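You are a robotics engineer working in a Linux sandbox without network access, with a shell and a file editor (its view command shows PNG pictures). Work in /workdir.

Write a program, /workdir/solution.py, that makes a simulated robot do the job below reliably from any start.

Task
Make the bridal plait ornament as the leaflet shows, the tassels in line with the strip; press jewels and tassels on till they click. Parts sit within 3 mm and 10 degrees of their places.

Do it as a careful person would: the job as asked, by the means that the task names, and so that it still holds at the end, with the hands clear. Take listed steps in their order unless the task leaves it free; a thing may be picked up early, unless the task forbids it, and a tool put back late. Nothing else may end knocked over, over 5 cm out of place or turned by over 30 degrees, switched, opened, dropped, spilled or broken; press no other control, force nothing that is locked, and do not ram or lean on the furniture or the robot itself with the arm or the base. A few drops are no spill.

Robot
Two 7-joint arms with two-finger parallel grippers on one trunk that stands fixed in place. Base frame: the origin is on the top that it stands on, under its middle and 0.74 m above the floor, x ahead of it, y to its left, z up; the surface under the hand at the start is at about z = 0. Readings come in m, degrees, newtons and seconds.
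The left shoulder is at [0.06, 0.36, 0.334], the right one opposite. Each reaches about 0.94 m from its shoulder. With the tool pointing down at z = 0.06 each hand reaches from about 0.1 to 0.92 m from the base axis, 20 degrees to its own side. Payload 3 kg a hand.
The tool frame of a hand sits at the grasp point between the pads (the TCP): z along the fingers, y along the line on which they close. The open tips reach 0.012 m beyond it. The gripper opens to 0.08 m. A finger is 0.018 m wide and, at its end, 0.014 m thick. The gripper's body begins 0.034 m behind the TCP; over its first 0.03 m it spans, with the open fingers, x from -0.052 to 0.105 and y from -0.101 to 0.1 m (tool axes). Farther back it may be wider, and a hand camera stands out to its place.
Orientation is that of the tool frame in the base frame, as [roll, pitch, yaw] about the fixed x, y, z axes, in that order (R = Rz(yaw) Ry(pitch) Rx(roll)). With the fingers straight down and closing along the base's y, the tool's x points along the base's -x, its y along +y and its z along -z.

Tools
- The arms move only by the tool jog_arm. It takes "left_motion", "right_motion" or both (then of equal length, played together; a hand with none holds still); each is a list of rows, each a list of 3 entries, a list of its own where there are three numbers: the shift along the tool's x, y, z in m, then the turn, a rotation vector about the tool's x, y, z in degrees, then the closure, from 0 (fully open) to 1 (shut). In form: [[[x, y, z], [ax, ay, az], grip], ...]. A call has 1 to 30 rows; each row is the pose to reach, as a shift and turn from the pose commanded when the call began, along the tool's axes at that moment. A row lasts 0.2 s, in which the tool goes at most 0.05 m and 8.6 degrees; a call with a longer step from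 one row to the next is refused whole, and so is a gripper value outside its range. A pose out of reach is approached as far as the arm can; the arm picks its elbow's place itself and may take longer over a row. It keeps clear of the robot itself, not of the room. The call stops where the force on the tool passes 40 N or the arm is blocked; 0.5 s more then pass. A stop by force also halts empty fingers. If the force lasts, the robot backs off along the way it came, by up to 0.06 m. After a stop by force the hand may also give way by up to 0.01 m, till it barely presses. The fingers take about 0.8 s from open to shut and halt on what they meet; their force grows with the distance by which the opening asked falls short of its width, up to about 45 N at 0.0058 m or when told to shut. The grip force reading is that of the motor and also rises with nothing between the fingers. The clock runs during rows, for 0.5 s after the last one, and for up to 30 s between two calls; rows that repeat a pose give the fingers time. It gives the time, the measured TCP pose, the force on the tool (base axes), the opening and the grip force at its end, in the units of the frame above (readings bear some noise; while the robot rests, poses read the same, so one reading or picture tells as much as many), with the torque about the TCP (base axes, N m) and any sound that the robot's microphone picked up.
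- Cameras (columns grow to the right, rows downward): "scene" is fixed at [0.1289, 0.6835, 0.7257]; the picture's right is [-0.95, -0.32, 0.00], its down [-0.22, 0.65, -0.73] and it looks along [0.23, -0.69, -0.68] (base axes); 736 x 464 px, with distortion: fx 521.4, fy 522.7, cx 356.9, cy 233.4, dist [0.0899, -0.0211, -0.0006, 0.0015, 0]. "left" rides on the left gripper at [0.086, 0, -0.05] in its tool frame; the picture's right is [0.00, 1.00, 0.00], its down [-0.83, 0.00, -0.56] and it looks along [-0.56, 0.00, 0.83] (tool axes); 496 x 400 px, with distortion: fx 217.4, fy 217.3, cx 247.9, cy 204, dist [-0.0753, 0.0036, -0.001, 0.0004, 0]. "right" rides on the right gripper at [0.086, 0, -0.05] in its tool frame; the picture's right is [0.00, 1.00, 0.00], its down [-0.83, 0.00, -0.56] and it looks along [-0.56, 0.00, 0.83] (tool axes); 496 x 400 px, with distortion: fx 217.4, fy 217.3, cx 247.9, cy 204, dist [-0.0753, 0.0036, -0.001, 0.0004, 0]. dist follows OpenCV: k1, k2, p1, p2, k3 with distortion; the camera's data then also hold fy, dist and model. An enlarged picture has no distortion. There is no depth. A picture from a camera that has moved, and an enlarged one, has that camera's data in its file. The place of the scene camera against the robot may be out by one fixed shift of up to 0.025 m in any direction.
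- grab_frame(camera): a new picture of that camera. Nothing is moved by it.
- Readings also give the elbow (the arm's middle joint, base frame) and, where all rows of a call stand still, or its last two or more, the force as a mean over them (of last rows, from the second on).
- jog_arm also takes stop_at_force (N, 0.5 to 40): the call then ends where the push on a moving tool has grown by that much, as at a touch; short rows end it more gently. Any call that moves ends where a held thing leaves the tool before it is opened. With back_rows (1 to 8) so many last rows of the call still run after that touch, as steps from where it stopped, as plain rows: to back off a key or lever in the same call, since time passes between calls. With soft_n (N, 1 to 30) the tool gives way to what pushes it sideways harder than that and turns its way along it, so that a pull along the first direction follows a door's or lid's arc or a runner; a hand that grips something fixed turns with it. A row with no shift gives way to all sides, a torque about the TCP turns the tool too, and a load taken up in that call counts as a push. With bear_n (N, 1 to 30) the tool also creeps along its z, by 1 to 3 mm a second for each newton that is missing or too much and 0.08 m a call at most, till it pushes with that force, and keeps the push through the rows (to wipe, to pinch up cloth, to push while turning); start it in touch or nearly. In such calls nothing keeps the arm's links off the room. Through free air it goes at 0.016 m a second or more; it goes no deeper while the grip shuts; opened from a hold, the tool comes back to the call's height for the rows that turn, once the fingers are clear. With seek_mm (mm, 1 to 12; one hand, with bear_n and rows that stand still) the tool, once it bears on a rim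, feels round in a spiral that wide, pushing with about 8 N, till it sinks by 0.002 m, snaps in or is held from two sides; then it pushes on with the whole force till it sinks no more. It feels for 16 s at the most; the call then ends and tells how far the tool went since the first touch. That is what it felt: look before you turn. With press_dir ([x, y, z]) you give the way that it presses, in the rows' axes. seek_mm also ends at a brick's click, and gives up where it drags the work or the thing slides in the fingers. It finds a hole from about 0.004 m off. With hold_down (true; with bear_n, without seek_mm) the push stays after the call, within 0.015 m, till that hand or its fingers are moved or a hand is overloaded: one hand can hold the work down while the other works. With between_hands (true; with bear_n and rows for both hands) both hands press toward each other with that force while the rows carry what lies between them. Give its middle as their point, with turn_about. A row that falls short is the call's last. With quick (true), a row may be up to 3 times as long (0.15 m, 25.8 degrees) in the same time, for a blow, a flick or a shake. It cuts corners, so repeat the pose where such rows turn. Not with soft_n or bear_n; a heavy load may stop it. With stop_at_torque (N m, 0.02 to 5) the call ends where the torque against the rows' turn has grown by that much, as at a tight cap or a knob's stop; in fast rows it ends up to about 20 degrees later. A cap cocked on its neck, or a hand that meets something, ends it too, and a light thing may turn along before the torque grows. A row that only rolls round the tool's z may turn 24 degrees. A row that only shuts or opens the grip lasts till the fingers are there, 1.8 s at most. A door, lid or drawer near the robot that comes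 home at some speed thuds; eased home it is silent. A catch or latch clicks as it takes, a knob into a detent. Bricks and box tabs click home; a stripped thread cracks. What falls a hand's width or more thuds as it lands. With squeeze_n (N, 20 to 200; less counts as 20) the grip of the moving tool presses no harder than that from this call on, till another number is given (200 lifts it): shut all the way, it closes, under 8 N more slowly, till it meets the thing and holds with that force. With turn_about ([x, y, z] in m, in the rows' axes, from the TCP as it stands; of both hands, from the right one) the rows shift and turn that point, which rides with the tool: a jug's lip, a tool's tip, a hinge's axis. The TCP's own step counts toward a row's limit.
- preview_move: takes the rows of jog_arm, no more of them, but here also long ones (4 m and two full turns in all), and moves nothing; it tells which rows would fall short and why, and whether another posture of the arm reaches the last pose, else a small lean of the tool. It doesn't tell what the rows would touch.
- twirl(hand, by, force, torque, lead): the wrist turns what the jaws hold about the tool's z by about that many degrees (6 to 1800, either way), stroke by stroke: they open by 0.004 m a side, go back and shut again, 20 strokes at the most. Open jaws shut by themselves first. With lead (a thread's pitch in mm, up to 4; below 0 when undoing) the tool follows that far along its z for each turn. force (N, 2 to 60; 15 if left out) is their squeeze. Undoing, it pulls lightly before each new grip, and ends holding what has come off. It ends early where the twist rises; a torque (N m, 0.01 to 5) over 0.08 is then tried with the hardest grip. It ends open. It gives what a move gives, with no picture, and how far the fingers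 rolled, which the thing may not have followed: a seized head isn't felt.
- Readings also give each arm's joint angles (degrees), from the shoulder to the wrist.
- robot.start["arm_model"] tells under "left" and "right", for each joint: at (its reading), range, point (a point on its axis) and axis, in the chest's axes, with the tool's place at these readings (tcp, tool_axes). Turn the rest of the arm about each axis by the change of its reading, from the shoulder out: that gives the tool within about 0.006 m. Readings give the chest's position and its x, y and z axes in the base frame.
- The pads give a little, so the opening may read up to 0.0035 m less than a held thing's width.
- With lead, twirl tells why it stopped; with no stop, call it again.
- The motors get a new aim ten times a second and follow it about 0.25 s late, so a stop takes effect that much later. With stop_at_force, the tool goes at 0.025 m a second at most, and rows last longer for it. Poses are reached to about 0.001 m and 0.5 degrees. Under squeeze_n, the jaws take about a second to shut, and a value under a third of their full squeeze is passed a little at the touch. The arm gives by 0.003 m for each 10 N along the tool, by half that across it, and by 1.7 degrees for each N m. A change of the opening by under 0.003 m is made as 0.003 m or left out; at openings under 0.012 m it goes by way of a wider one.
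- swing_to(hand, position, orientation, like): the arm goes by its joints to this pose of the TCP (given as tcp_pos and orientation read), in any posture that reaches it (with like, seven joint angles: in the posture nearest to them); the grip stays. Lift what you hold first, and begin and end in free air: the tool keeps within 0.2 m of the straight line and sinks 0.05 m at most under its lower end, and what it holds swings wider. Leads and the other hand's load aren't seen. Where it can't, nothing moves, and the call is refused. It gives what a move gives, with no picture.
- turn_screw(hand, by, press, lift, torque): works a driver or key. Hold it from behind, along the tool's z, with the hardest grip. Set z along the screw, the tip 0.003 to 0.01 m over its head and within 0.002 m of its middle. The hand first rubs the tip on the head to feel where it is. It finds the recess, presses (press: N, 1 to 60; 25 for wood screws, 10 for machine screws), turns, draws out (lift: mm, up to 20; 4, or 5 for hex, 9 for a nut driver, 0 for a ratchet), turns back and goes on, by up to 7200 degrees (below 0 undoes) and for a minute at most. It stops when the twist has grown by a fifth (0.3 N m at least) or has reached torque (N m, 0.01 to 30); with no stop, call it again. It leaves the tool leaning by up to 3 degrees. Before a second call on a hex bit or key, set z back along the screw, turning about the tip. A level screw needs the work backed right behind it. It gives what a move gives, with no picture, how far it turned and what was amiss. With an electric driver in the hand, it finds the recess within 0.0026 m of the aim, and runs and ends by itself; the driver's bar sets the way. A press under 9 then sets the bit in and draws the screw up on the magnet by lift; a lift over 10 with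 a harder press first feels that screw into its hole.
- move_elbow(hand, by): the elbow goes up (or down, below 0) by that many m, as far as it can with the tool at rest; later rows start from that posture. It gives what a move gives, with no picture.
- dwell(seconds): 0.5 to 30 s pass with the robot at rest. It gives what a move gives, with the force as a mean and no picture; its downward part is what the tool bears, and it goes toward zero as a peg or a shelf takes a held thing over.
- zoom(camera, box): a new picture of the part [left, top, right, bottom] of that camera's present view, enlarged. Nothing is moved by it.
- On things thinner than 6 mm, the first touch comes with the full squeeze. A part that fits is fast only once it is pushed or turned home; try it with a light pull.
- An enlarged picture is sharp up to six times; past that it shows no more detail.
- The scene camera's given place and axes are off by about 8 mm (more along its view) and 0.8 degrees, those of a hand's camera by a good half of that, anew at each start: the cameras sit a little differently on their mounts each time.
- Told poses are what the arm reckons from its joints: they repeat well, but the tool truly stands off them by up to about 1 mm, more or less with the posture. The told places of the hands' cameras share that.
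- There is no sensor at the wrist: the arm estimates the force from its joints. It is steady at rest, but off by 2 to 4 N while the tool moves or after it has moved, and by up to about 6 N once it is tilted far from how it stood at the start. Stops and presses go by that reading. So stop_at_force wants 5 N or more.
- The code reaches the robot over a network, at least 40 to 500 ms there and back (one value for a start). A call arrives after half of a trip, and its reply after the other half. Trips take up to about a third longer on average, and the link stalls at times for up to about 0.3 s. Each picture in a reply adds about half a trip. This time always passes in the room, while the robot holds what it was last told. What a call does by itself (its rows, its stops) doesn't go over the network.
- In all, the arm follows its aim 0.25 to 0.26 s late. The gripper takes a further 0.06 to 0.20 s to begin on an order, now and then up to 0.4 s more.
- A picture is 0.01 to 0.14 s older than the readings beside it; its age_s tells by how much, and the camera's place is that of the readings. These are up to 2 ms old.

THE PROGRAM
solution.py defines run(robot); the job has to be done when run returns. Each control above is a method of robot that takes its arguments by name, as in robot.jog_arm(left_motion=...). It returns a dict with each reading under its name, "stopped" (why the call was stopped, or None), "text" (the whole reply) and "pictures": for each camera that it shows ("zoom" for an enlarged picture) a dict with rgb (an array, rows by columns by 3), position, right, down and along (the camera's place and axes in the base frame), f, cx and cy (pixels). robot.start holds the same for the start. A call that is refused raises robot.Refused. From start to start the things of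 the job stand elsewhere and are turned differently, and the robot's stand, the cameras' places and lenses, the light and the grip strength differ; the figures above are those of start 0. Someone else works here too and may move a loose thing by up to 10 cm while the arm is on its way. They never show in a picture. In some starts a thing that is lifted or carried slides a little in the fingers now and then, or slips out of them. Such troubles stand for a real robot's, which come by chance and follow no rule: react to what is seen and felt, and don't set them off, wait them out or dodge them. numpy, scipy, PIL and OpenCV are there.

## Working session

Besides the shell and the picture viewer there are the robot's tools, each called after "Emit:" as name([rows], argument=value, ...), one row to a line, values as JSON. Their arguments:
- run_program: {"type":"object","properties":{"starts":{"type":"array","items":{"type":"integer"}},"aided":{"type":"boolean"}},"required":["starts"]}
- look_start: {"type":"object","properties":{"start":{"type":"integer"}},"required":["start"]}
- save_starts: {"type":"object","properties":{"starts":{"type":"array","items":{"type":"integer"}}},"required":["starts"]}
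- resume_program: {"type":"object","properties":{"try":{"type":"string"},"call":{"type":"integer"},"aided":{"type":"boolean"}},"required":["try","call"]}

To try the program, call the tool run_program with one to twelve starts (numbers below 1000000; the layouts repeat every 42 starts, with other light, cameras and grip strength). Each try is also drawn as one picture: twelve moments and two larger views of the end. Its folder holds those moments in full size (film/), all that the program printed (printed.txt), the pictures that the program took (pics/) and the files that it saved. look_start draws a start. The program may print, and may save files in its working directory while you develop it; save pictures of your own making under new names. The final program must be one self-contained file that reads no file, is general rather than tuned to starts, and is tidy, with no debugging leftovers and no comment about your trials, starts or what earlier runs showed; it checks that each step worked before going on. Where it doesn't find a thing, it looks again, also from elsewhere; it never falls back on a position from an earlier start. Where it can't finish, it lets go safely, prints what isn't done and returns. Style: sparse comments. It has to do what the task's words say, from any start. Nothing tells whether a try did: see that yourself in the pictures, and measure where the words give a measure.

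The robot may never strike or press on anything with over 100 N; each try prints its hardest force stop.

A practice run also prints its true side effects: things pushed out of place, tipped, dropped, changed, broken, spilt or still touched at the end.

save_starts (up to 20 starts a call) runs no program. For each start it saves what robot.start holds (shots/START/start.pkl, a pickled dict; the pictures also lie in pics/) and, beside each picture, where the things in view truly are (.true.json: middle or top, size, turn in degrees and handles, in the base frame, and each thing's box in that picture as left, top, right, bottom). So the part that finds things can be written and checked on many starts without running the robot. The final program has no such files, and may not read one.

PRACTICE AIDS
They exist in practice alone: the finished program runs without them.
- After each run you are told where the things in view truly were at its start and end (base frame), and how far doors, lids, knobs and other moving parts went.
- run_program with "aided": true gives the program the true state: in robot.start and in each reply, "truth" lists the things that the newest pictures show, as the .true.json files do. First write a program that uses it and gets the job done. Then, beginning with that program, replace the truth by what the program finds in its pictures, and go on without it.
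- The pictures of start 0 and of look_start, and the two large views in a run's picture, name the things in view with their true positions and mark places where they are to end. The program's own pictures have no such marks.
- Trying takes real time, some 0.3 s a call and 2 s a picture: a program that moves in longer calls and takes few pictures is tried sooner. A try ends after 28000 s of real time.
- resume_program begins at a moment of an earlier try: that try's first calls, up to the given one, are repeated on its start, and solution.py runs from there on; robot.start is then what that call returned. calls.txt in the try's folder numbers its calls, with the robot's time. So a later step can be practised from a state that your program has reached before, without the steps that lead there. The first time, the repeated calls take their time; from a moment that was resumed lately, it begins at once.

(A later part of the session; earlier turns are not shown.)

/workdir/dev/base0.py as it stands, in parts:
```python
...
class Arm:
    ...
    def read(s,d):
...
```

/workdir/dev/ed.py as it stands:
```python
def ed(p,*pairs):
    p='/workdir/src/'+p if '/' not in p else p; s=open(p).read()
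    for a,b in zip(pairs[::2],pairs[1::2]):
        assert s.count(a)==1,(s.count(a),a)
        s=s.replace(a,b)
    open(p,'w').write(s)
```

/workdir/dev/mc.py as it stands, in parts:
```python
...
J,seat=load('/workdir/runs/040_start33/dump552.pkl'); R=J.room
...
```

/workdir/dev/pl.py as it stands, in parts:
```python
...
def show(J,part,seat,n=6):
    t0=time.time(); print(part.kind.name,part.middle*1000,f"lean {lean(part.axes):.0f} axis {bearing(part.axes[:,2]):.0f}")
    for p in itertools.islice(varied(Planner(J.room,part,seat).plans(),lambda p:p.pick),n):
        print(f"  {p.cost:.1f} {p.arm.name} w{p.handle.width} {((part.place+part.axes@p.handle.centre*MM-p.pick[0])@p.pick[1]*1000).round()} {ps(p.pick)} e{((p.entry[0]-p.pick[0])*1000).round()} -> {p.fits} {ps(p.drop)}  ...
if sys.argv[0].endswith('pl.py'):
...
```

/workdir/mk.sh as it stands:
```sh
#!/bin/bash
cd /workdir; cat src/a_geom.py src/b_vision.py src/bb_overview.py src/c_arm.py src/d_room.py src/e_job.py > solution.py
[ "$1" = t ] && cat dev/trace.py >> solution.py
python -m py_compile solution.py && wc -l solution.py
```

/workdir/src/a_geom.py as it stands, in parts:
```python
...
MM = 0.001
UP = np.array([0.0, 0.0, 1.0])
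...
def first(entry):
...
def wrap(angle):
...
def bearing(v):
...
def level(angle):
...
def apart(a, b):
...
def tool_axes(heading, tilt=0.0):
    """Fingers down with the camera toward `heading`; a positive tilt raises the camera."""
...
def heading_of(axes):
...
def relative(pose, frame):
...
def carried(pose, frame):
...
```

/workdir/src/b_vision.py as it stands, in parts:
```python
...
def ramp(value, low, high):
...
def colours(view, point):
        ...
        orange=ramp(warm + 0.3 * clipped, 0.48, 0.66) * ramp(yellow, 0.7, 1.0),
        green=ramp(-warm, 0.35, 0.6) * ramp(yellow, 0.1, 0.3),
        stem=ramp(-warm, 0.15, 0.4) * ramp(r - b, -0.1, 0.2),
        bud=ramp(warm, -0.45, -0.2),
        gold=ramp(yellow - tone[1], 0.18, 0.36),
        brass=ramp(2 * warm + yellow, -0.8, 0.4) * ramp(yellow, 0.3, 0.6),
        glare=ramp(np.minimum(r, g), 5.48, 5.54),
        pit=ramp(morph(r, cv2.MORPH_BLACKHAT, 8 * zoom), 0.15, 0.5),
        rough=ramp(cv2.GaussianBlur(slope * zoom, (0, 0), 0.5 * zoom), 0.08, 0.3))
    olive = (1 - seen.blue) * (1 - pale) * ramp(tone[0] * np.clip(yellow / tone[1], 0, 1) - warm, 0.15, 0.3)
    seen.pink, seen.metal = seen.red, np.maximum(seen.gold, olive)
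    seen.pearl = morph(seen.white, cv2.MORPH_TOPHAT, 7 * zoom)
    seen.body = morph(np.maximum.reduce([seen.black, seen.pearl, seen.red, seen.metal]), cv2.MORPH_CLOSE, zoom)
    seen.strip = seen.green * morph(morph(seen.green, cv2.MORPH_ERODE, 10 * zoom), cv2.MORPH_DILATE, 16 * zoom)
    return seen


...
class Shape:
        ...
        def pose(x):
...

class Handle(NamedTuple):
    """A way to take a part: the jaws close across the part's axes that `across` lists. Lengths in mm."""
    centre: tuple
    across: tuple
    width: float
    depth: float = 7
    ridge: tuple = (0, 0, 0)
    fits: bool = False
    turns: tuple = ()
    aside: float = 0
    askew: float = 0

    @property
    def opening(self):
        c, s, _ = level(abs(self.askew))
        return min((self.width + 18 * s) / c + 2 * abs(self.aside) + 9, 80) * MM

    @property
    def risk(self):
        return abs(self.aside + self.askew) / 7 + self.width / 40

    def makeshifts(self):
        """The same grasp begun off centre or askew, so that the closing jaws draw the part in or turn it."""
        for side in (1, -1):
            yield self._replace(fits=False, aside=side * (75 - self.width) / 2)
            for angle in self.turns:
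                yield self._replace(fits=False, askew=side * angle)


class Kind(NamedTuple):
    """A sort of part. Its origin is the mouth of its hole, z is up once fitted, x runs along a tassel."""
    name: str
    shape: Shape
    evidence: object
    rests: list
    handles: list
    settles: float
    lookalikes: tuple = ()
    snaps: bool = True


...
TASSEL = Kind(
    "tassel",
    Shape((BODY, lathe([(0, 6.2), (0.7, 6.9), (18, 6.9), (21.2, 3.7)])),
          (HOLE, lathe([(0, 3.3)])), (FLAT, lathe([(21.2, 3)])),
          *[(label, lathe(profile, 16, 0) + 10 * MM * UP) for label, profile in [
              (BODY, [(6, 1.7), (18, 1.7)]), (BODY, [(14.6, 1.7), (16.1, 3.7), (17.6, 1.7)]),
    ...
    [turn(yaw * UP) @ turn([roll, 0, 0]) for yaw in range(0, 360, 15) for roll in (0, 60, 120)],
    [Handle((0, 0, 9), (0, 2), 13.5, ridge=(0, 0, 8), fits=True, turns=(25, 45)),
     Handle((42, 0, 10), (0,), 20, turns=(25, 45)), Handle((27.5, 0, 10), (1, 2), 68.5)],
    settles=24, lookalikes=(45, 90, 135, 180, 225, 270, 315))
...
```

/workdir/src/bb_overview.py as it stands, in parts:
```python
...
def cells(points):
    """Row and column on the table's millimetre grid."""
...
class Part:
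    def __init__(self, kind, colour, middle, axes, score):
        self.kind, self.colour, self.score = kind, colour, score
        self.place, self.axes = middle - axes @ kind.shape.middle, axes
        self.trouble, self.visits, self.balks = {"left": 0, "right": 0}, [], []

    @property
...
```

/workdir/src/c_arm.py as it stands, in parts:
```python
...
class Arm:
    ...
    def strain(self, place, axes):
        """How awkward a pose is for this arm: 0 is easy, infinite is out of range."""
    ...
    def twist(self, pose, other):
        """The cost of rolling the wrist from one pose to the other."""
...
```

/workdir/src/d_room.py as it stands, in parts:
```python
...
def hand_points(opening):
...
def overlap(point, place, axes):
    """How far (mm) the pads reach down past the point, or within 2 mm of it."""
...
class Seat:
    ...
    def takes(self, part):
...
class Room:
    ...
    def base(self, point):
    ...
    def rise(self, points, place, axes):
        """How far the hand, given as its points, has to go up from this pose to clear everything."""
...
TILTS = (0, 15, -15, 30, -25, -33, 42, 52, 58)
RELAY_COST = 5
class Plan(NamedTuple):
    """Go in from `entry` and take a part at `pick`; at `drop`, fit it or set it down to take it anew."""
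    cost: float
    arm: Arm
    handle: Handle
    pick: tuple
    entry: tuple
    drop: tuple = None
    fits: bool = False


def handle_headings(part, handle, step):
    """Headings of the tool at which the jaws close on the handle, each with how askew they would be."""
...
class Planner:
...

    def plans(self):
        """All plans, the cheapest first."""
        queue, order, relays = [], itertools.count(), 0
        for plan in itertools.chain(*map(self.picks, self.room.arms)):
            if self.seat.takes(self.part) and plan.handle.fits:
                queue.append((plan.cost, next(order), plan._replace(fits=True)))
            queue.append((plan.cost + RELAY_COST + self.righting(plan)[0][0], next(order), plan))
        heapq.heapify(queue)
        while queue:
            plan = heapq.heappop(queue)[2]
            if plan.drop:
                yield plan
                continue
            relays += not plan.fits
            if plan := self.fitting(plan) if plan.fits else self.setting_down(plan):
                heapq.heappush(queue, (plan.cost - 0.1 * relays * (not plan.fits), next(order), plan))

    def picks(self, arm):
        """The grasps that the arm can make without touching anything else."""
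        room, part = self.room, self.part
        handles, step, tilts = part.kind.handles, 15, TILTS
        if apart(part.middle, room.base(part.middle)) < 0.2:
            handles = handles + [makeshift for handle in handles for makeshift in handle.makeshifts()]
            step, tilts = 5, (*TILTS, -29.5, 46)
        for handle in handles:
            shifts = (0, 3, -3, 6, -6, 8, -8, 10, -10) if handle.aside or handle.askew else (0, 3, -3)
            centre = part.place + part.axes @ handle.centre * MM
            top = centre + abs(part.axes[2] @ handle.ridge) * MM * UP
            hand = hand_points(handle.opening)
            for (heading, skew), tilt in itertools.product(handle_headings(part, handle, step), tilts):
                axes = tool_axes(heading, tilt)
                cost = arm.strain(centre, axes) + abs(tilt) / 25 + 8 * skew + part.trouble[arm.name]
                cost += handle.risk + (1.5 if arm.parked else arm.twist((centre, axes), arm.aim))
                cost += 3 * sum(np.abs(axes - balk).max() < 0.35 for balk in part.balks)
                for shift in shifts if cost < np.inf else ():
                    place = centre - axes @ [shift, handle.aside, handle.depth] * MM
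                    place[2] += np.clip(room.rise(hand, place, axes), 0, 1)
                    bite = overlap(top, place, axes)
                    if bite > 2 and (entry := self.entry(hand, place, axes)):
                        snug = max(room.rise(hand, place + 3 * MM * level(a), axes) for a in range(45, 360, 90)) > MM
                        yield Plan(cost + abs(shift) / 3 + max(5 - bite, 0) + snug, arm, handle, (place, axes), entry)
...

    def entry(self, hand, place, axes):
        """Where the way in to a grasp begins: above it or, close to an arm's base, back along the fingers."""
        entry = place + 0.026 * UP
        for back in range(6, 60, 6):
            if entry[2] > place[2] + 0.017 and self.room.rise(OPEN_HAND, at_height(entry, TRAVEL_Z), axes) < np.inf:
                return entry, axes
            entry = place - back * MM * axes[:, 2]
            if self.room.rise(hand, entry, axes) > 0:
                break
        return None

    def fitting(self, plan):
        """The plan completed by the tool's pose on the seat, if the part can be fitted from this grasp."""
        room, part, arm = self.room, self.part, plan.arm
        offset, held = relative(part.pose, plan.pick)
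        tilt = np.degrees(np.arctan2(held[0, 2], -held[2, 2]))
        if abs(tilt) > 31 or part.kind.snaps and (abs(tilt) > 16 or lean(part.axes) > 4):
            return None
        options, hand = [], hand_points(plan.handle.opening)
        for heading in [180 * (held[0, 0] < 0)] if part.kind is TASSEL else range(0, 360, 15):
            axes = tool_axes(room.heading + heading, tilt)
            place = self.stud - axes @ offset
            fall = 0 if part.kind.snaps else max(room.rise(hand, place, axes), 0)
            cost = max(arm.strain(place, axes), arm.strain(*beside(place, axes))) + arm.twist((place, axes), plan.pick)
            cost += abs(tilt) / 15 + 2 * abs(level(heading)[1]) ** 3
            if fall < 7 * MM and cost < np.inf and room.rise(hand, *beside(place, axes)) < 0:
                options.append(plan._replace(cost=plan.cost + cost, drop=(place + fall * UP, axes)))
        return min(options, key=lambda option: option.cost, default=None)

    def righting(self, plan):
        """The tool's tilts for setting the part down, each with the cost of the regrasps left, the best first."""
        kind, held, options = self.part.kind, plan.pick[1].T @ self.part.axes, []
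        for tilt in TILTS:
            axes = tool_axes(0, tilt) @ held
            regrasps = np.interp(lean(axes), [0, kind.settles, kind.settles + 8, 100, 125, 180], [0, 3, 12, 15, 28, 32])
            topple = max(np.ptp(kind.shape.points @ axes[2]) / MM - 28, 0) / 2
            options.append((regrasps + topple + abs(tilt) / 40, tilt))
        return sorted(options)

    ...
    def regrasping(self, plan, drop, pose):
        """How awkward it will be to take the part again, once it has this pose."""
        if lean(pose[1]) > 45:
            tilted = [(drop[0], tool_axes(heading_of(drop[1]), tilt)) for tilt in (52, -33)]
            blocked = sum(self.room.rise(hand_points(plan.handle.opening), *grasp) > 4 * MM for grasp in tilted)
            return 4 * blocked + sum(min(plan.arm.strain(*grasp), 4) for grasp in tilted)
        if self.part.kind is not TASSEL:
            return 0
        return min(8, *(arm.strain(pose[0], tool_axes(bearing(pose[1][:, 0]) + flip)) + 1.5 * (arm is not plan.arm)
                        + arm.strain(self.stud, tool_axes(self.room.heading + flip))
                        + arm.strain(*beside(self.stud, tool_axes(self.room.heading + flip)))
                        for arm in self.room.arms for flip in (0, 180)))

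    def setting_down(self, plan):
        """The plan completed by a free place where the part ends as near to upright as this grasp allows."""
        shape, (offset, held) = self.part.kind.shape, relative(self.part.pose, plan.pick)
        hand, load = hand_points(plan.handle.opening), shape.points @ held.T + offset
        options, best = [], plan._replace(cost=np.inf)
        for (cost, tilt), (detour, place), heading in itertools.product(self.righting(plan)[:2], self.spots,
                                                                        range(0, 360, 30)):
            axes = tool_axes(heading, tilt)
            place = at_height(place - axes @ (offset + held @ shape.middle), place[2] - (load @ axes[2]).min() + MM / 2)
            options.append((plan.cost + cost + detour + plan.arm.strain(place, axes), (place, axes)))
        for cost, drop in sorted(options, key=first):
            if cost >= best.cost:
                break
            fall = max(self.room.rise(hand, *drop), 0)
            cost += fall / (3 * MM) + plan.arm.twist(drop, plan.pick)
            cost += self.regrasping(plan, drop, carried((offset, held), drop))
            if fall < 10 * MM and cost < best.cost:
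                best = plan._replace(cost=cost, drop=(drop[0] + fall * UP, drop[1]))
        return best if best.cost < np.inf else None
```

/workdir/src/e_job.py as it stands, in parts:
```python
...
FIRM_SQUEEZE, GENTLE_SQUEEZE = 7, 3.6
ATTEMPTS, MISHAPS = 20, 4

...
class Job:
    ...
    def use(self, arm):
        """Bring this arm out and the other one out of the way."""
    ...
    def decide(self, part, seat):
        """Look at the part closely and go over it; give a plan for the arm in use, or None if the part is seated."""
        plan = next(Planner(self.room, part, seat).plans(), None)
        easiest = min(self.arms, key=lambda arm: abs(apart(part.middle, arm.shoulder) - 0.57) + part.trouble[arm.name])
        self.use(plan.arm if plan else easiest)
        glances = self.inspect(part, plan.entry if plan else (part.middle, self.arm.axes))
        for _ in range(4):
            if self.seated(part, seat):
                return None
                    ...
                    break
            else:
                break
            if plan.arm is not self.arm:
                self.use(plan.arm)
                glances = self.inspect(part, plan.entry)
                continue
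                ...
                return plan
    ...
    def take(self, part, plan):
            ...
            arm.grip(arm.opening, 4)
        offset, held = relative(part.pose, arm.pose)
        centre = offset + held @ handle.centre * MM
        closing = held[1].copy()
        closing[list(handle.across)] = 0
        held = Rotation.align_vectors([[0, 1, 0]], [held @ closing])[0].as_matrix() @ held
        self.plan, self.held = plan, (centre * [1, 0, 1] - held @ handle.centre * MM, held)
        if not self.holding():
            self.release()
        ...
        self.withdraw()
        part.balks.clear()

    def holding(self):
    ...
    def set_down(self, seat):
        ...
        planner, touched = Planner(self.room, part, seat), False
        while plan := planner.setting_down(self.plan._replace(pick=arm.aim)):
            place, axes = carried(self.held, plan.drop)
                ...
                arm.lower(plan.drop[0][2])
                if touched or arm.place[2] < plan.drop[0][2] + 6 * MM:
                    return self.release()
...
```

```bash
cd /workdir && rm -f dev/tset?.pkl && python - <<'E'
exec(open('dev/ed.py').read())
s=open('src/b_vision.py').read()
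a=s.index('class Handle(NamedTuple):'); b=s.index('class Kind(NamedTuple):')
s=s[:a]+'''class Handle(NamedTuple):
    """A way to take a part: the jaws close across the part's axes that `across` lists. Lengths in mm."""
    centre: tuple
    across: tuple
    width: float
    depth: float = 7
    ridge: tuple = (0, 0, 0)
    fits: bool = False
    swivels: bool = False
    turns: tuple = ()
    aside: float = 0
    askew: float = 0

    @property
    def opening(self):
        cos, sin, _ = level(0 if self.swivels else abs(self.askew))
        return min((self.width + 18 * sin) / cos + 2 * abs(self.aside) + 9, 80) * MM

    @property
    def risk(self):
        return abs(self.aside + self.askew) / 7 + self.width / 40

    def makeshifts(self):
        """The same grasp begun off centre or askew, so that the closing jaws draw the part in or turn it."""
        for side in (1, -1):
            yield self._replace(fits=False, aside=side * (75 - self.width) / 2)
            for angle in self.turns:
                yield self._replace(fits=False, askew=side * angle)

    def closed_on(self, offset, axes):
        """The part's pose in the tool's frame once the jaws have centred and squared it."""
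        centre, closing = offset + axes @ self.centre * MM, axes[1].copy()
        closing[2 if self.swivels else list(self.across)] = 0
        axes = Rotation.align_vectors([[0, 1, 0]], [axes @ closing])[0].as_matrix() @ axes
        return centre * [1, 0, 1] - axes @ self.centre * MM, axes


'''+s[b:]
open('src/b_vision.py','w').write(s)
ed('src/b_vision.py','''    [Handle((0, 0, 9), (0, 2), 13.5, ridge=(0, 0, 8), fits=True, turns=(25, 45)),
     Handle((42, 0, 10), (0,), 20, turns=(25, 45)), Handle((27.5, 0, 10), (1, 2), 68.5)],''',
'''    [Handle((0, 0, 9), (0, 2), 13.5, ridge=(0, 0, 8), fits=True, swivels=True, turns=(25, 45)),
     Handle((42, 0, 10), (0,), 20, turns=(25, 45)), Handle((52, 0, 10), (0,), 20),
     Handle((0, 0, 10.6), (0, 1), 21), Handle((27.5, 0, 10), (1, 2), 68.5)],''',
'''0.5 * zoom), 0.08, 0.3))''','''0.5 * zoom), 0.08, 0.3) * ramp(warm, -0.1, 0.15))''')

s=open('src/d_room.py').read()
a=s.index('    def plans(self):'); b=s.index('    def entry(self, hand')
s=s[:a]+'''    def plans(self):
        """All plans, the cheapest first. Handles and half-made plans wait in the queue at the least they can cost."""
        queue, order, relays, kind = [], itertools.count(), 0, self.part.kind

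        def offer(cost, entry):
            heapq.heappush(queue, (cost, next(order), entry))

        for plain in kind.handles:
            for handle in (plain, *plain.makeshifts()) if kind.snaps else [plain]:
                offer(handle.risk + RELAY_COST * (not handle.fits), handle)
        while queue:
            entry = heapq.heappop(queue)[2]
            if isinstance(entry, Handle):
                for plan in itertools.chain(*(self.picks(arm, entry) for arm in self.room.arms)):
                    if entry.fits and self.seat.takes(self.part):
                        offer(plan.cost, plan._replace(fits=True))
                    offer(plan.cost + RELAY_COST + self.righting(plan)[0][0], plan)
            elif entry.drop:
                yield entry
            else:
                relays += not entry.fits
                if plan := self.fitting(entry) if entry.fits else self.setting_down(entry):
                    offer(plan.cost - 0.1 * relays * (not plan.fits), plan)

    def picks(self, arm, handle):
        """The grasps that the arm can make on the handle without touching anything else."""
        room, part, hand = self.room, self.part, hand_points(handle.opening)
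        cramped = apart(part.middle, room.base(part.middle)) < 0.17
        step, tilts = (5, (*TILTS, -29.5, 46)) if cramped else (15, TILTS)
        makeshift = handle.aside or handle.askew
        shifts = (0, 3, -3, 6, -6, 8, -8, 10, -10) if cramped and makeshift else (0, 3, -3)
        centre = part.place + part.axes @ handle.centre * MM
        top = centre + abs(part.axes[2] @ handle.ridge) * MM * UP
        for (heading, skew), tilt in itertools.product(handle_headings(part, handle, step), tilts):
            axes = tool_axes(heading, tilt)
            cost = arm.strain(centre, axes) + abs(tilt) / 25 + 8 * skew + part.trouble[arm.name]
            cost += handle.risk + (1.5 if arm.parked else arm.twist((centre, axes), arm.aim))
            cost += 3 * sum(np.abs(axes - balk).max() < 0.35 for balk in part.balks)
            for shift in shifts if cost < np.inf else ():
                place = centre - axes @ [shift, handle.aside, handle.depth] * MM
                place[2] += np.clip(room.rise(hand, place, axes), 0, 1)
                bite = overlap(top, place, axes)
                if bite < 2 or not (entry := self.entry(hand, place, axes)):
                    continue
                held = handle.closed_on(*relative(part.pose, (place, axes)))
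                if makeshift and self.sunk(*carried(held, (place, axes))) > self.sunk(*part.pose) + 2 * MM:
                    continue
                snug = max(room.rise(hand, place + 3 * MM * level(a), axes) for a in range(45, 360, 90)) > MM
                yield Plan(cost + abs(shift) / 3 + max(5 - bite, 0) + snug, arm, handle, (place, axes), entry, held)
                if not snug:
                    break

    def sunk(self, place, axes):
        """How deep the part would be in its surroundings at this pose."""
        points = self.part.kind.shape.points @ axes.T + place
        return max((self.room.relief[cells(points)] - points[:, 2]).max(), 0)

'''+s[b:]
open('src/d_room.py','w').write(s)
ed('src/d_room.py','''    entry: tuple
    drop''','''    entry: tuple
    held: tuple
    drop''','''        room, part, arm = self.room, self.part, plan.arm
        offset, held = relative(part.pose, plan.pick)
''','''        room, part, arm, (offset, held) = self.room, self.part, plan.arm, plan.held
''','''        for heading in [180 * (held[0, 0] < 0)] if part.kind is TASSEL else range(0, 360, 15):''',
'''        in_line = heading_of(plan.pick[1]) - bearing(part.axes[:, 0])
        for heading in [in_line] if part.kind is TASSEL else range(0, 360, 15):''',
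'''        kind, held, options = self.part.kind, plan.pick[1].T @ self.part.axes, []
        for tilt in TILTS:
            axes = tool_axes(0, tilt) @ held''','''        kind, options = self.part.kind, []
        for tilt in TILTS:
            axes = tool_axes(0, tilt) @ plan.held[1]''',
'''            tilted = [(drop[0], tool_axes(heading_of(drop[1]), tilt)) for tilt in (52, -33)]
            blocked = sum(self.room.rise(hand_points(plan.handle.opening), *grasp) > 4 * MM for grasp in tilted)
            return 4 * blocked + sum(min(plan.arm.strain(*grasp), 4) for grasp in tilted)
''','''            heading = bearing(pose[1][:, 2])
            heading += 180 * (abs(wrap(heading - heading_of(drop[1]))) > 90)
            tilted = [(drop[0], tool_axes(heading, tilt)) for tilt in (52, -33)]
            blocked = sum(self.room.rise(hand_points(plan.handle.opening), *grasp) > 4 * MM for grasp in tilted)
            return 4 * blocked + sum(min(plan.arm.strain(*grasp), 4) for grasp in tilted)
''','''        shape, (offset, held) = self.part.kind.shape, relative(self.part.pose, plan.pick)''','''        shape, (offset, held) = self.part.kind.shape, plan.held''',
'''carried((offset, held), drop))''','''carried(plan.held, drop))''')
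ed('src/e_job.py','''        offset, held = relative(part.pose, arm.pose)
        centre = offset + held @ handle.centre * MM
        closing = held[1].copy()
        closing[list(handle.across)] = 0
        held = Rotation.align_vectors([[0, 1, 0]], [held @ closing])[0].as_matrix() @ held
        self.plan, self.held = plan, (centre * [1, 0, 1] - held @ handle.centre * MM, held)
''','''        self.plan, self.held = plan, handle.closed_on(*relative(part.pose, arm.pose))
''','''        part.balks.clear()
''','''        part.start_afresh()
''','''planner.setting_down(self.plan._replace(pick=arm.aim)):''','''planner.setting_down(self.plan._replace(pick=arm.aim, held=self.held)):''',
'''plan.drop[0][2] + 6 * MM:''','''plan.drop[0][2] + 9 * MM:''',
'''            if plan.arm is not self.arm:
                self.use(plan.arm)''','''            if plan.arm is not self.arm:
                part.trouble[self.arm.name] += 2
                self.use(plan.arm)''','ATTEMPTS, MISHAPS = 20, 4','ATTEMPTS, MISHAPS = 30, 4')
ed('src/bb_overview.py','''        self.place, self.axes = middle - axes @ kind.shape.middle, axes
        self.trouble, self.visits, self.balks = {"left": 0, "right": 0}, [], []
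''','''        self.place, self.axes, self.visits = middle - axes @ kind.shape.middle, axes, []
        self.start_afresh()

    def start_afresh(self):
        """Forget which arms and which tool axes have failed with the part where it lay."""
        self.trouble, self.balks = {"left": 0, "right": 0}, []
''')
E
sed -i 's/w{p.handle.width} /w{p.handle.width} a{p.handle.aside:.0f} s{p.handle.askew} /' dev/pl.py
python dev/pl.py 040_start33/dump552 042_start39/dump422 042_start39/dump479 042_start39/dump579 042_start33/dump512; (python dev/mc.py t 120 | grep -v "a-\?3.25" | tr '\n' ';' & python dev/locall.py 0 04 03 jewel; wait)
```

```text
tassel [190.77 233.18  10.6 ] lean 0 axis 0
  15.4 right w13.5 a0 s-45 [0. 0. 7.] [208. 255.  16.] h186 t0 e[ 0.  0. 26.] -> False [169.  69.  16.] h180 t0 1.5s
  15.1 right w20 a0 s25 [-3.  0.  7.] [180. 217.  16.] h256 t-15 e[ 0.  0. 26.] -> False [260. 283.  28.] h240 t-15 1.5s
  14.8 right w20 a0 s25 [-0. -0.  7.] [181. 219.  16.] h256 t-25 e[ 0.  0. 26.] -> False [261. 285.  29.] h240 t-25 1.5s
  15.5 right w20 a0 s25 [-0. -0.  7.] [181. 219.  17.] h76 t30 e[ 0.  0. 26.] -> False [261. 284.  29.] h60 t30 1.5s
  15.5 right w20 a0 s25 [ 3. -0.  7.] [180. 217.  16.] h76 t15 e[ 0.  0. 26.] -> False [260. 283.  28.] h60 t15 1.5s
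  16.1 right w13.5 a0 s-45 [-3.  0. 12.] [212. 255.  20.] h186 t30 e[ 0.  0. 26.] -> False [173.  69.  21.] h180 t30 2.2s
tassel [213.97 114.01  14.65] lean 96 axis 138
  23.8 right w21 a0 s0 [0. 0. 7.] [232. 135.  26.] h228 t0 e[ 0.  0. 26.] -> False [256. 124.  38.] h300 t0 1.4s
  24.8 right w21 a0 s0 [0. 0. 7.] [232. 135.  26.] h243 t0 e[ 0.  0. 26.] -> False [256. 124.  37.] h300 t0 2.3s
  25.0 right w21 a0 s0 [0. 0. 7.] [232. 135.  26.] h48 t0 e[ 0.  0. 26.] -> False [243. 100.  38.] h180 t0 2.7s
  25.3 right w21 a0 s0 [ 1. -0.  9.] [231. 133.  28.] h228 t-15 e[ 0.  0. 26.] -> False [256. 124.  28.] h300 t0 2.9s
  26.8 right w21 a0 s0 [ 2.  0. 10.] [229. 132.  29.] h228 t-33 e[ 0.  0. 26.] -> False [257. 123.  30.] h300 t-15 3.4s
  27.4 right w21 a0 s0 [ 1.  0. 10.] [230. 132.  28.] h243 t-25 e[ 0.  0. 26.] -> False [257. 123.  31.] h300 t-15 3.4s
tassel [213.91 113.3   14.62] lean 96 axis 138
  25.0 right w21 a0 s0 [0. 0. 7.] [232. 134.  27.] h228 t0 e[ 0.  0. 26.] -> False [247. 114.  40.] h330 t0 2.8s
  25.6 right w21 a0 s0 [0. 0. 8.] [230. 132.  28.] h228 t-15 e[ 0.  0. 26.] -> False [246. 114.  28.] h330 t0 3.3s
  25.9 right w21 a0 s0 [-0. -0.  8.] [233. 135.  28.] h228 t15 e[ 0.  0. 26.] -> False [245. 114.  41.] h330 t15 3.6s
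  26.9 right w21 a0 s0 [-0.  0.  8.] [232. 135.  28.] h243 t15 e[ 0.  0. 26.] -> False [245. 114.  40.] h330 t15 3.8s
  26.3 right w21 a0 s0 [0. 0. 7.] [232. 134.  27.] h243 t0 e[ 0.  0. 26.] -> False [243. 100.  40.] h0 t0 3.8s
  26.9 right w21 a0 s0 [ 2. -0.  9.] [229. 131.  29.] h228 t-33 e[ 0.  0. 26.] -> False [247. 113.  29.] h330 t-15 3.9s
tassel [ 398.45 -221.32   22.38] lean 73 axis -47
  12.4 right w68.5 a0 s0 [ 0. -0.  7.] [ 400. -223.   29.] h314 t-25 e[ 0.  0. 26.] -> False [ 450. -320.   17.] h270 t42 3.1s
  12.7 right w68.5 a-3 s0 [ 0. -3.  7.] [ 398. -226.   29.] h314 t-33 e[ 0.  0. 26.] -> False [ 450. -320.   17.] h270 t42 3.1s
  14.5 right w68.5 a3 s0 [-1.  3.  8.] [ 400. -227.   28.] h134 t52 e[ 0.  0. 26.] -> False [ 450. -322.   18.] h90 t-15 5.3s
  15.0 right w68.5 a3 s0 [-0.  3.  7.] [ 398. -226.   29.] h134 t30 e[ 0.  0. 26.] -> False [ 454. -325.   17.] h0 t-33 5.6s
  13.1 right w68.5 a-3 s0 [ 0. -3.  7.] [ 397. -224.   29.] h314 t-15 e[ 0.  0. 26.] -> False [ 455. -322.   16.] h210 t52 5.9s
  13.9 right w68.5 a0 s0 [0. 0. 7.] [ 400. -224.   29.] h299 t-33 e[ 0.  0. 26.] -> False [ 450. -320.   17.] h270 t42 6.3s
tassel [281.54  40.28  21.78] lean 75 axis 152
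  11.5 right w68.5 a0 s0 [-1. -0.  8.] [278.  42.  29.] h332 t42 e[ 0.  0. 26.] -> False [164.  48.  18.] h330 t-25 1.2s
  12.0 right w68.5 a0 s0 [-0. -0.  8.] [279.  42.  29.] h332 t30 e[ 0.  0. 26.] -> False [163.  48.  19.] h330 t-25 1.2s
  12.9 right w68.5 a0 s0 [ 1. -0.  8.] [279.  42.  29.] h152 t-33 e[ 0.  0. 26.] -> False [165.  47.  17.] h150 t42 1.7s
  12.6 right w68.5 a0 s0 [-2.  0.  8.] [277.  43.  28.] h332 t52 e[ 0.  0. 26.] -> False [164.  48.  18.] h330 t-25 1.8s
  13.4 right w68.5 a0 s0 [-1. -0.  8.] [278.  41.  29.] h347 t42 e[ 0.  0. 26.] -> False [164.  48.  18.] h330 t-25 2.1s
  15.0 left w68.5 a0 s0 [0. 0. 7.] [282.  40.  29.] h152 t0 e[ 0.  0. 26.] -> False [163.  45.  16.] h120 t52 2.9s
040_start31 291 jewel  [-0.1  1.3 -2.1] lean 179/180 0.77
038_start7 369 jewel  [ 1.8  0.4 -0.2] lean 0/0 1.05
jewel 113 [0.65 0.79 0.91 1.03]
NONE [212. 419.] -5 108 d0.163 0.6s;NONE [167. 400.] 103 108 d0.114 0.4s;a0 s25 w20 39.1 [181. 425.] 154 -108 d0.138 4.8s;a0 s25 w20 39.7 [160. 431.] 165 -72 d0.123 1.0s;a27.5 s0 w20 39.8 [174. 438.] 4 -108 d0.139 11.0s;NONE [163. 402.] -66 -72 d0.111 0.4s;a0 s25 w13.5 18.6 [173. 375.] 108 0 d0.114 2.1s;a0 s-25 w20 28.3 [183. 257.] -153 72 d0.161 3.9s;a-27.5 s0 w20 38.2 [164. 284.] 160 -108 d0.129 2.9s;NONE [167. 383.] -57 108 d0.109 0.4s;a0 s25 w20 33.5 [190. 289.] -50 72 d0.149 5.0s;a0 s-25 w20 35.9 [172. 405.] 75 -72 d0.121 5.8s;a0 s25 w13.5 20.9 [161. 341.] 90 0 d0.103 1.4s;NONE [162. 392.] 116 -108 d0.107 0.4s;NONE [159. 391.] 114 -108 d0.104 0.4s;6 120;
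```

```bash
cd /workdir && python - <<'E'
exec(open('dev/ed.py').read())
ed('src/b_vision.py','''        """The same grasp begun off centre or askew, so that the closing jaws draw the part in or turn it."""
        for side in (1, -1):''','''        """A narrow grasp begun off centre or askew, so that the closing jaws draw the part in or turn it."""
        for side in (1, -1) if self.width < 30 else ():''')
ed('src/d_room.py','''        queue, order, relays, kind = [], itertools.count(), 0, self.part.kind
''','''        queue, order, relays = [], itertools.count(), 0
''','''        for plain in kind.handles:
            for handle in (plain, *plain.makeshifts()) if kind.snaps else [plain]:''','''        for plain in self.part.kind.handles:
            for handle in (plain, *plain.makeshifts()):''','''        makeshift = handle.aside or handle.askew
        shifts = (0, 3, -3, 6, -6, 8, -8, 10, -10) if cramped and makeshift else (0, 3, -3)
''','''        shifts = (0, 3, -3, 6, -6, 8, -8, 10, -10) if cramped and not handle.fits else (0, 3, -3)
''','''                if makeshift and self.sunk(*carried(held, (place, axes))) > self.sunk(*part.pose) + 2 * MM:''',
'''                swept = carried(held, (place, axes))
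                if (handle.aside or handle.askew) and self.sunk(*swept) > self.sunk(*part.pose) + 2 * MM:''')
E
(python dev/mc.py t 120 | tr '\n' ';' & python dev/mc.py j 100 | tr '\n' ';'; wait); ./mk.sh t
```

```text
a-27.5 s0 w20 17.7 [167. 400.] 103 90 d0.114 1.1s;NONE [208. 123.] -30 90 d0.279 0.1s;NONE [156. 329.] -49 180 d0.101 0.6s;a-27.5 s0 w20 33.3 [169. 396.] -69 90 d0.115 0.8s;NONE [163. 335.] -65 0 d0.106 0.6s;a27.5 s0 w20 31.7 [172. 347.] 63 180 d0.113 2.4s;NONE [164. 379.] 28 90 d0.106 0.2s;a-27.5 s0 w20 18.7 [184. 380.] 108 90 d0.125 0.8s;a30.25 s0 w14.5 30.8 [199. 214.] 131 90 d0.202 0.4s;a-27.5 s0 w20 16.7 [187. 380.] 117 90 d0.129 0.9s;a-27.5 s0 w20 15.7 [161. 403.] -171 0 d0.110 0.8s;a27.5 s0 w20 33.5 [172. 349.] -131 180 d0.113 3.8s;NONE [161. 393.] 160 90 d0.107 0.2s;5 100;NONE [212. 419.] -5 108 d0.163 1.0s;NONE [167. 400.] 103 108 d0.114 0.3s;a0 s25 w20 39.1 [181. 425.] 154 -108 d0.138 4.6s;a0 s25 w20 39.7 [160. 431.] 165 -72 d0.123 0.9s;NONE [169. 396.] -69 108 d0.115 0.3s;a27.5 s0 w20 39.2 [174. 438.] 4 -108 d0.139 9.5s;NONE [163. 402.] -66 -72 d0.111 0.3s;a0 s25 w13.5 18.6 [173. 375.] 108 0 d0.114 1.8s;a0 s-25 w20 28.3 [183. 257.] -153 72 d0.161 3.4s;a-27.5 s0 w20 38.2 [164. 284.] 160 -108 d0.129 2.7s;NONE [167. 383.] -57 108 d0.109 0.3s;a0 s-25 w20 35.9 [172. 405.] 75 -72 d0.121 4.4s;a0 s25 w13.5 20.9 [161. 341.] 90 0 d0.103 1.1s;NONE [162. 392.] 116 -108 d0.107 0.3s;NONE [159. 391.] 114 -108 d0.104 0.3s;7 120;1703 solution.py
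```

Emit:
run_program(starts=[75,81,79,107,44,48], aided=true)

```text
start 75: the program ran to its end; ended at 854 s after 546 calls; force stops 0; side effects: none; picture: runs/043_start75/film.png
truly, at the start (base frame, m): large bud wreath middle [0.448, 0.087, 0.028], turned -90.0 degrees; large bud wreath middle [0.448, 0.342, 0.028], turned -59.0 degrees; medium bud wreath middle [0.448, -0.083, 0.028], turned -28.0 degrees; medium bud wreath middle [0.448, 0.257, 0.028], turned 3.0 degrees; small bud wreath middle [0.448, 0.002, 0.028], turned 34.0 degrees; small bud wreath middle [0.448, 0.172, 0.028], turned 65.0 degrees; jewel middle [0.172, 0.143, 0.007], turned -49.0 degrees; jewel middle [0.259, -0.098, 0.019], turned 148.0 degrees; jewel middle [0.228, 0.026, 0.019], turned -115.0 degrees; jewel middle [0.208, 0.13, 0.01], turned 93.0 degrees; jewel middle [0.163, -0.204, 0.007], turned -86.0 degrees; jewel middle [0.191, -0.08, 0.007], turned -153.0 degrees; tassel middle [0.19, 0.233, 0.01], turned 51.0 degrees; tassel middle [0.267, 0.148, 0.022], turned 81.0 degrees; tassel middle [0.185, 0.397, 0.01], turned -119.0 degrees; plait ornament leaflet middle [0.615, 0.055, 0.133], turned -91.0 degrees
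truly, at the end (base frame, m): large bud wreath middle [0.354, -0.15, 0.025], turned -136.0 degrees; large bud wreath middle [0.354, -0.086, 0.025], turned -119.0 degrees; medium bud wreath middle [0.355, -0.026, 0.025], turned 19.0 degrees; medium bud wreath middle [0.355, 0.029, 0.025], turned -12.0 degrees; small bud wreath middle [0.355, 0.079, 0.025], turned 81.0 degrees; small bud wreath middle [0.355, 0.125, 0.025], turned 109.0 degrees; jewel middle [0.355, -0.026, 0.038], turned -79.0 degrees; jewel middle [0.355, 0.125, 0.038], turned 163.0 degrees; jewel middle [0.355, 0.079, 0.038], turned -101.0 degrees; jewel middle [0.355, -0.086, 0.038], turned 120.0 degrees; jewel middle [0.354, -0.15, 0.038], turned -72.0 degrees; jewel middle [0.355, 0.029, 0.038], turned -122.0 degrees; tassel middle [0.357, 0.225, 0.031], turned -93.0 degrees; tassel middle [0.381, 0.195, 0.031], turned -89.0 degrees; tassel middle [0.33, 0.195, 0.031], turned -92.0 degrees
The ornament is complete.

start 81: the program ran to its end; ended at 896 s after 584 calls; force stops 0; side effects: none; picture: runs/043_start81/film.png
truly, at the start (base frame, m): large bud wreath middle [0.448, 0.087, 0.028], turned -90.0 degrees; large bud wreath middle [0.448, 0.342, 0.028], turned -59.0 degrees; medium bud wreath middle [0.448, -0.083, 0.028], turned -28.0 degrees; medium bud wreath middle [0.448, 0.257, 0.028], turned 3.0 degrees; small bud wreath middle [0.448, 0.002, 0.028], turned 34.0 degrees; small bud wreath middle [0.448, 0.172, 0.028], turned 65.0 degrees; jewel middle [0.28, 0.118, 0.019], turned -179.0 degrees; jewel middle [0.191, 0.002, 0.007], turned -178.0 degrees; jewel middle [0.172, -0.165, 0.007], turned 26.0 degrees; jewel middle [0.227, -0.175,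 0.019], turned 176.0 degrees; jewel middle [0.266, -0.212, 0.019], turned -89.0 degrees; jewel middle [0.167, 0.174, 0.007], turned 115.0 degrees; tassel middle [0.214, 0.113, 0.015], turned 49.0 degrees; tassel middle [0.208, 0.25, 0.017], turned 14.0 degrees; tassel middle [0.357, 0.256, 0.022], turned -113.0 degrees; plait ornament leaflet middle [0.614, 0.06, 0.133], turned -92.0 degrees
truly, at the end (base frame, m): large bud wreath middle [0.353, -0.148, 0.025], turned -134.0 degrees; large bud wreath middle [0.353, -0.084, 0.025], turned -119.0 degrees; medium bud wreath middle [0.353, -0.025, 0.025], turned 17.0 degrees; medium bud wreath middle [0.353, 0.031, 0.025], turned -12.0 degrees; small bud wreath middle [0.353, 0.081, 0.025], turned 79.0 degrees; small bud wreath middle [0.353, 0.127, 0.025], turned 34.0 degrees; jewel middle [0.353, 0.081, 0.038], turned 166.0 degrees; jewel middle [0.353, 0.031, 0.038], turned 152.0 degrees; jewel middle [0.353, -0.148, 0.038], turned 41.0 degrees; jewel middle [0.353, -0.084, 0.038], turned -169.0 degrees; jewel middle [0.353, -0.024, 0.038], turned -74.0 degrees; jewel middle [0.353, 0.127, 0.038], turned 101.0 degrees; tassel middle [0.327, 0.197, 0.031], turned -91.0 degrees; tassel middle [0.378, 0.197, 0.031], turned -89.0 degrees; tassel middle [0.353, 0.227, 0.031], turned -90.0 degrees
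The ornament is complete.

start 79: the program ran to its end; ended at 869 s after 562 calls; force stops 0; side effects: none; picture: runs/043_start79/film.png
truly, at the start (base frame, m): large bud wreath middle [0.448, -0.013, 0.028], turned -90.0 degrees; large bud wreath middle [0.448, 0.242, 0.028], turned -59.0 degrees; medium bud wreath middle [0.448, -0.183, 0.028], turned -28.0 degrees; medium bud wreath middle [0.448, 0.157, 0.028], turned 3.0 degrees; small bud wreath middle [0.448, -0.098, 0.028], turned 34.0 degrees; small bud wreath middle [0.448, 0.072, 0.028], turned 65.0 degrees; jewel middle [0.243, -0.294, 0.019], turned 139.0 degrees; jewel middle [0.276, -0.185, 0.019], turned 136.0 degrees; jewel middle [0.383, -0.329, 0.019], turned 164.0 degrees; jewel middle [0.19, -0.073, 0.007], turned -131.0 degrees; jewel middle [0.261, 0.046, 0.019], turned 46.0 degrees; jewel middle [0.181, -0.168, 0.007], turned 6.0 degrees; tassel middle [0.186, 0.273, 0.01], turned 77.0 degrees; tassel middle [0.161, 0.189, 0.01], turned 175.0 degrees; tassel middle [0.263, -0.106, 0.022], turned 73.0 degrees; plait ornament leaflet middle [0.609, -0.057, 0.133], turned -93.0 degrees
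truly, at the end (base frame, m): large bud wreath middle [0.353, -0.249, 0.025], turned -149.0 degrees; large bud wreath middle [0.353, -0.185, 0.025], turned -103.0 degrees; medium bud wreath middle [0.353, -0.126, 0.025], turned 46.0 degrees; medium bud wreath middle [0.354, -0.071, 0.025], turned -13.0 degrees; small bud wreath middle [0.354, -0.02, 0.025], turned 94.0 degrees; small bud wreath middle [0.354, 0.026, 0.025], turned 34.0 degrees; jewel middle [0.353, -0.126, 0.038], turned 169.0 degrees; jewel middle [0.353, -0.071, 0.038], turned 151.0 degrees; jewel middle [0.352, -0.249, 0.038], turned 164.0 degrees; jewel middle [0.354, 0.026, 0.038], turned -100.0 degrees; jewel middle [0.354, -0.02, 0.038], turned 47.0 degrees; jewel middle [0.353, -0.185, 0.038], turned 30.0 degrees; tassel middle [0.38, 0.095, 0.031], turned -88.0 degrees; tassel middle [0.354, 0.125, 0.031], turned -89.0 degrees; tassel middle [0.329, 0.096, 0.031], turned -91.0 degrees
The ornament is complete.

start 107: the program ran to its end; ended at 742 s after 721 calls; force stops 0; side effects: none; picture: runs/043_start107/film.png
truly, at the start (base frame, m): large bud wreath middle [0.448, -0.063, 0.028], turned -90.0 degrees; large bud wreath middle [0.448, 0.192, 0.028], turned -59.0 degrees; medium bud wreath middle [0.448, -0.233, 0.028], turned -28.0 degrees; medium bud wreath middle [0.448, 0.107, 0.028], turned 3.0 degrees; small bud wreath middle [0.448, -0.148, 0.028], turned 34.0 degrees; small bud wreath middle [0.448, 0.022, 0.028], turned 65.0 degrees; jewel middle [0.25, -0.126, 0.019], turned 61.0 degrees; jewel middle [0.168, -0.348, 0.007], turned 108.0 degrees; jewel middle [0.29, -0.178, 0.019], turned 76.0 degrees; jewel middle [0.43, -0.363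, 0.019], turned -59.0 degrees; jewel middle [0.189, -0.125, 0.007], turned 36.0 degrees; jewel middle [0.182, -0.061, 0.007], turned 143.0 degrees; tassel middle [0.188, 0.045, 0.01], turned 25.0 degrees; tassel middle [0.342, 0.119, 0.022], turned 165.0 degrees; plait ornament leaflet middle [0.614, -0.103, 0.133], turned -86.0 degrees; plait strip middle [0.353, -0.14, 0.025], turned -90.0 degrees
truly, at the end (base frame, m): large bud wreath middle [0.352, -0.298, 0.025], turned -177.0 degrees; large bud wreath middle [0.352, -0.233, 0.025], turned -104.0 degrees; medium bud wreath middle [0.352, -0.174, 0.025], turned 2.0 degrees; medium bud wreath middle [0.352, -0.119, 0.025], turned -13.0 degrees; small bud wreath middle [0.352, -0.069, 0.025], turned 63.0 degrees; small bud wreath middle [0.448, 0.022, 0.028], turned 65.0 degrees; jewel middle [0.353, -0.068, 0.038], turned 76.0 degrees; jewel middle [0.168, -0.348, 0.007], turned 108.0 degrees; jewel middle [0.353, -0.174, 0.038], turned 76.0 degrees; jewel middle [0.353, -0.233, 0.038], turned -60.0 degrees; jewel middle [0.353, -0.297, 0.038], turned 6.0 degrees; jewel middle [0.353, -0.119, 0.038], turned 158.0 degrees; tassel middle [0.378, 0.047, 0.031], turned -89.0 degrees; tassel middle [0.327, 0.047, 0.031], turned -90.0 degrees; tassel middle [0.352, 0.077, 0.031], turned -89.0 degrees
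Not done: orange wreath on stud 1, green jewel on stud 1

start 44: the program ran to its end; ended at 799 s after 513 calls; force stops 0; side effects: none; picture: runs/043_start44/film.png
truly, at the start (base frame, m): large bud wreath middle [0.448, -0.013, 0.028], turned -90.0 degrees; large bud wreath middle [0.448, 0.242, 0.028], turned -59.0 degrees; medium bud wreath middle [0.448, -0.183, 0.028], turned -28.0 degrees; medium bud wreath middle [0.448, 0.157, 0.028], turned 3.0 degrees; small bud wreath middle [0.448, -0.098, 0.028], turned 34.0 degrees; small bud wreath middle [0.448, 0.072, 0.028], turned 65.0 degrees; jewel middle [0.315, -0.33, 0.019], turned 49.0 degrees; jewel middle [0.231, -0.25, 0.019], turned -2.0 degrees; jewel middle [0.184, -0.272, 0.007], turned -49.0 degrees; jewel middle [0.264, 0.055, 0.019], turned -91.0 degrees; jewel middle [0.276, 0.093, 0.019], turned -123.0 degrees; jewel middle [0.416, -0.259, 0.019], turned -78.0 degrees; tassel middle [0.183, 0.311, 0.01], turned -150.0 degrees; tassel middle [0.184, -0.003, 0.01], turned 77.0 degrees; tassel middle [0.353, 0.207, 0.022], turned -130.0 degrees; plait ornament leaflet middle [0.608, -0.019, 0.133], turned -91.0 degrees
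truly, at the end (base frame, m): large bud wreath middle [0.352, -0.248, 0.025], turned -151.0 degrees; large bud wreath middle [0.352, -0.184, 0.025], turned -103.0 degrees; medium bud wreath middle [0.352, -0.125, 0.025], turned 17.0 degrees; medium bud wreath middle [0.352, -0.07, 0.025], turned 48.0 degrees; small bud wreath middle [0.352, -0.019, 0.025], turned 79.0 degrees; small bud wreath middle [0.352, 0.027, 0.025], turned 108.0 degrees; jewel middle [0.353, -0.124, 0.038], turned 65.0 degrees; jewel middle [0.353, -0.184, 0.038], turned 13.0 degrees; jewel middle [0.353, -0.248, 0.038], turned -30.0 degrees; jewel middle [0.352, 0.027, 0.038], turned -91.0 degrees; jewel middle [0.352, -0.019, 0.038], turned -138.0 degrees; jewel middle [0.353, -0.069, 0.038], turned -48.0 degrees; tassel middle [0.378, 0.097, 0.031], turned -89.0 degrees; tassel middle [0.327, 0.097, 0.031], turned -90.0 degrees; tassel middle [0.352, 0.127, 0.031], turned -89.0 degrees
The ornament is complete.

start 48: the program ran to its end; ended at 829 s after 610 calls; force stops 0; side effects: none; picture: runs/043_start48/film.png
truly, at the start (base frame, m): large bud wreath middle [0.398, 0.037, 0.028], turned -90.0 degrees; large bud wreath middle [0.398, 0.292, 0.028], turned -59.0 degrees; medium bud wreath middle [0.398, -0.133, 0.028], turned -28.0 degrees; medium bud wreath middle [0.398, 0.207, 0.028], turned 3.0 degrees; small bud wreath middle [0.398, -0.048, 0.028], turned 34.0 degrees; small bud wreath middle [0.398, 0.122, 0.028], turned 65.0 degrees; jewel middle [0.14, -0.138, 0.007], turned -60.0 degrees; jewel middle [0.18, 0.062, 0.019], turned -109.0 degrees; jewel middle [0.134, -0.091, 0.007], turned 23.0 degrees; jewel middle [0.14, -0.222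, 0.007], turned 146.0 degrees; jewel middle [0.116, 0.171, 0.007], turned 11.0 degrees; jewel middle [0.212, -0.343, 0.007], turned 114.0 degrees; tassel middle [0.252, 0.314, 0.022], turned 75.0 degrees; tassel middle [0.131, 0.127, 0.01], turned -141.0 degrees; tassel middle [0.32, 0.253, 0.022], turned -90.0 degrees; plait ornament leaflet middle [0.562, 0.041, 0.133], turned -89.0 degrees
truly, at the end (base frame, m): large bud wreath middle [0.304, -0.199, 0.025], turned -135.0 degrees; large bud wreath middle [0.303, -0.135, 0.025], turned -103.0 degrees; medium bud wreath middle [0.302, -0.075, 0.025], turned 1.0 degrees; medium bud wreath middle [0.302, -0.02, 0.025], turned 47.0 degrees; small bud wreath middle [0.302, 0.03, 0.025], turned 79.0 degrees; small bud wreath middle [0.301, 0.076, 0.025], turned 110.0 degrees; jewel middle [0.303, -0.075, 0.038], turned -30.0 degrees; jewel middle [0.302, 0.077, 0.038], turned -124.0 degrees; jewel middle [0.302, 0.031, 0.038], turned 23.0 degrees; jewel middle [0.303, -0.02, 0.038], turned 156.0 degrees; jewel middle [0.304, -0.198, 0.038], turned 84.0 degrees; jewel middle [0.303, -0.134, 0.038], turned 57.0 degrees; tassel middle [0.327, 0.146, 0.031], turned -89.0 degrees; tassel middle [0.276, 0.146, 0.031], turned -91.0 degrees; tassel middle [0.301, 0.176, 0.031], turned -89.0 degrees
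The ornament is complete.
```

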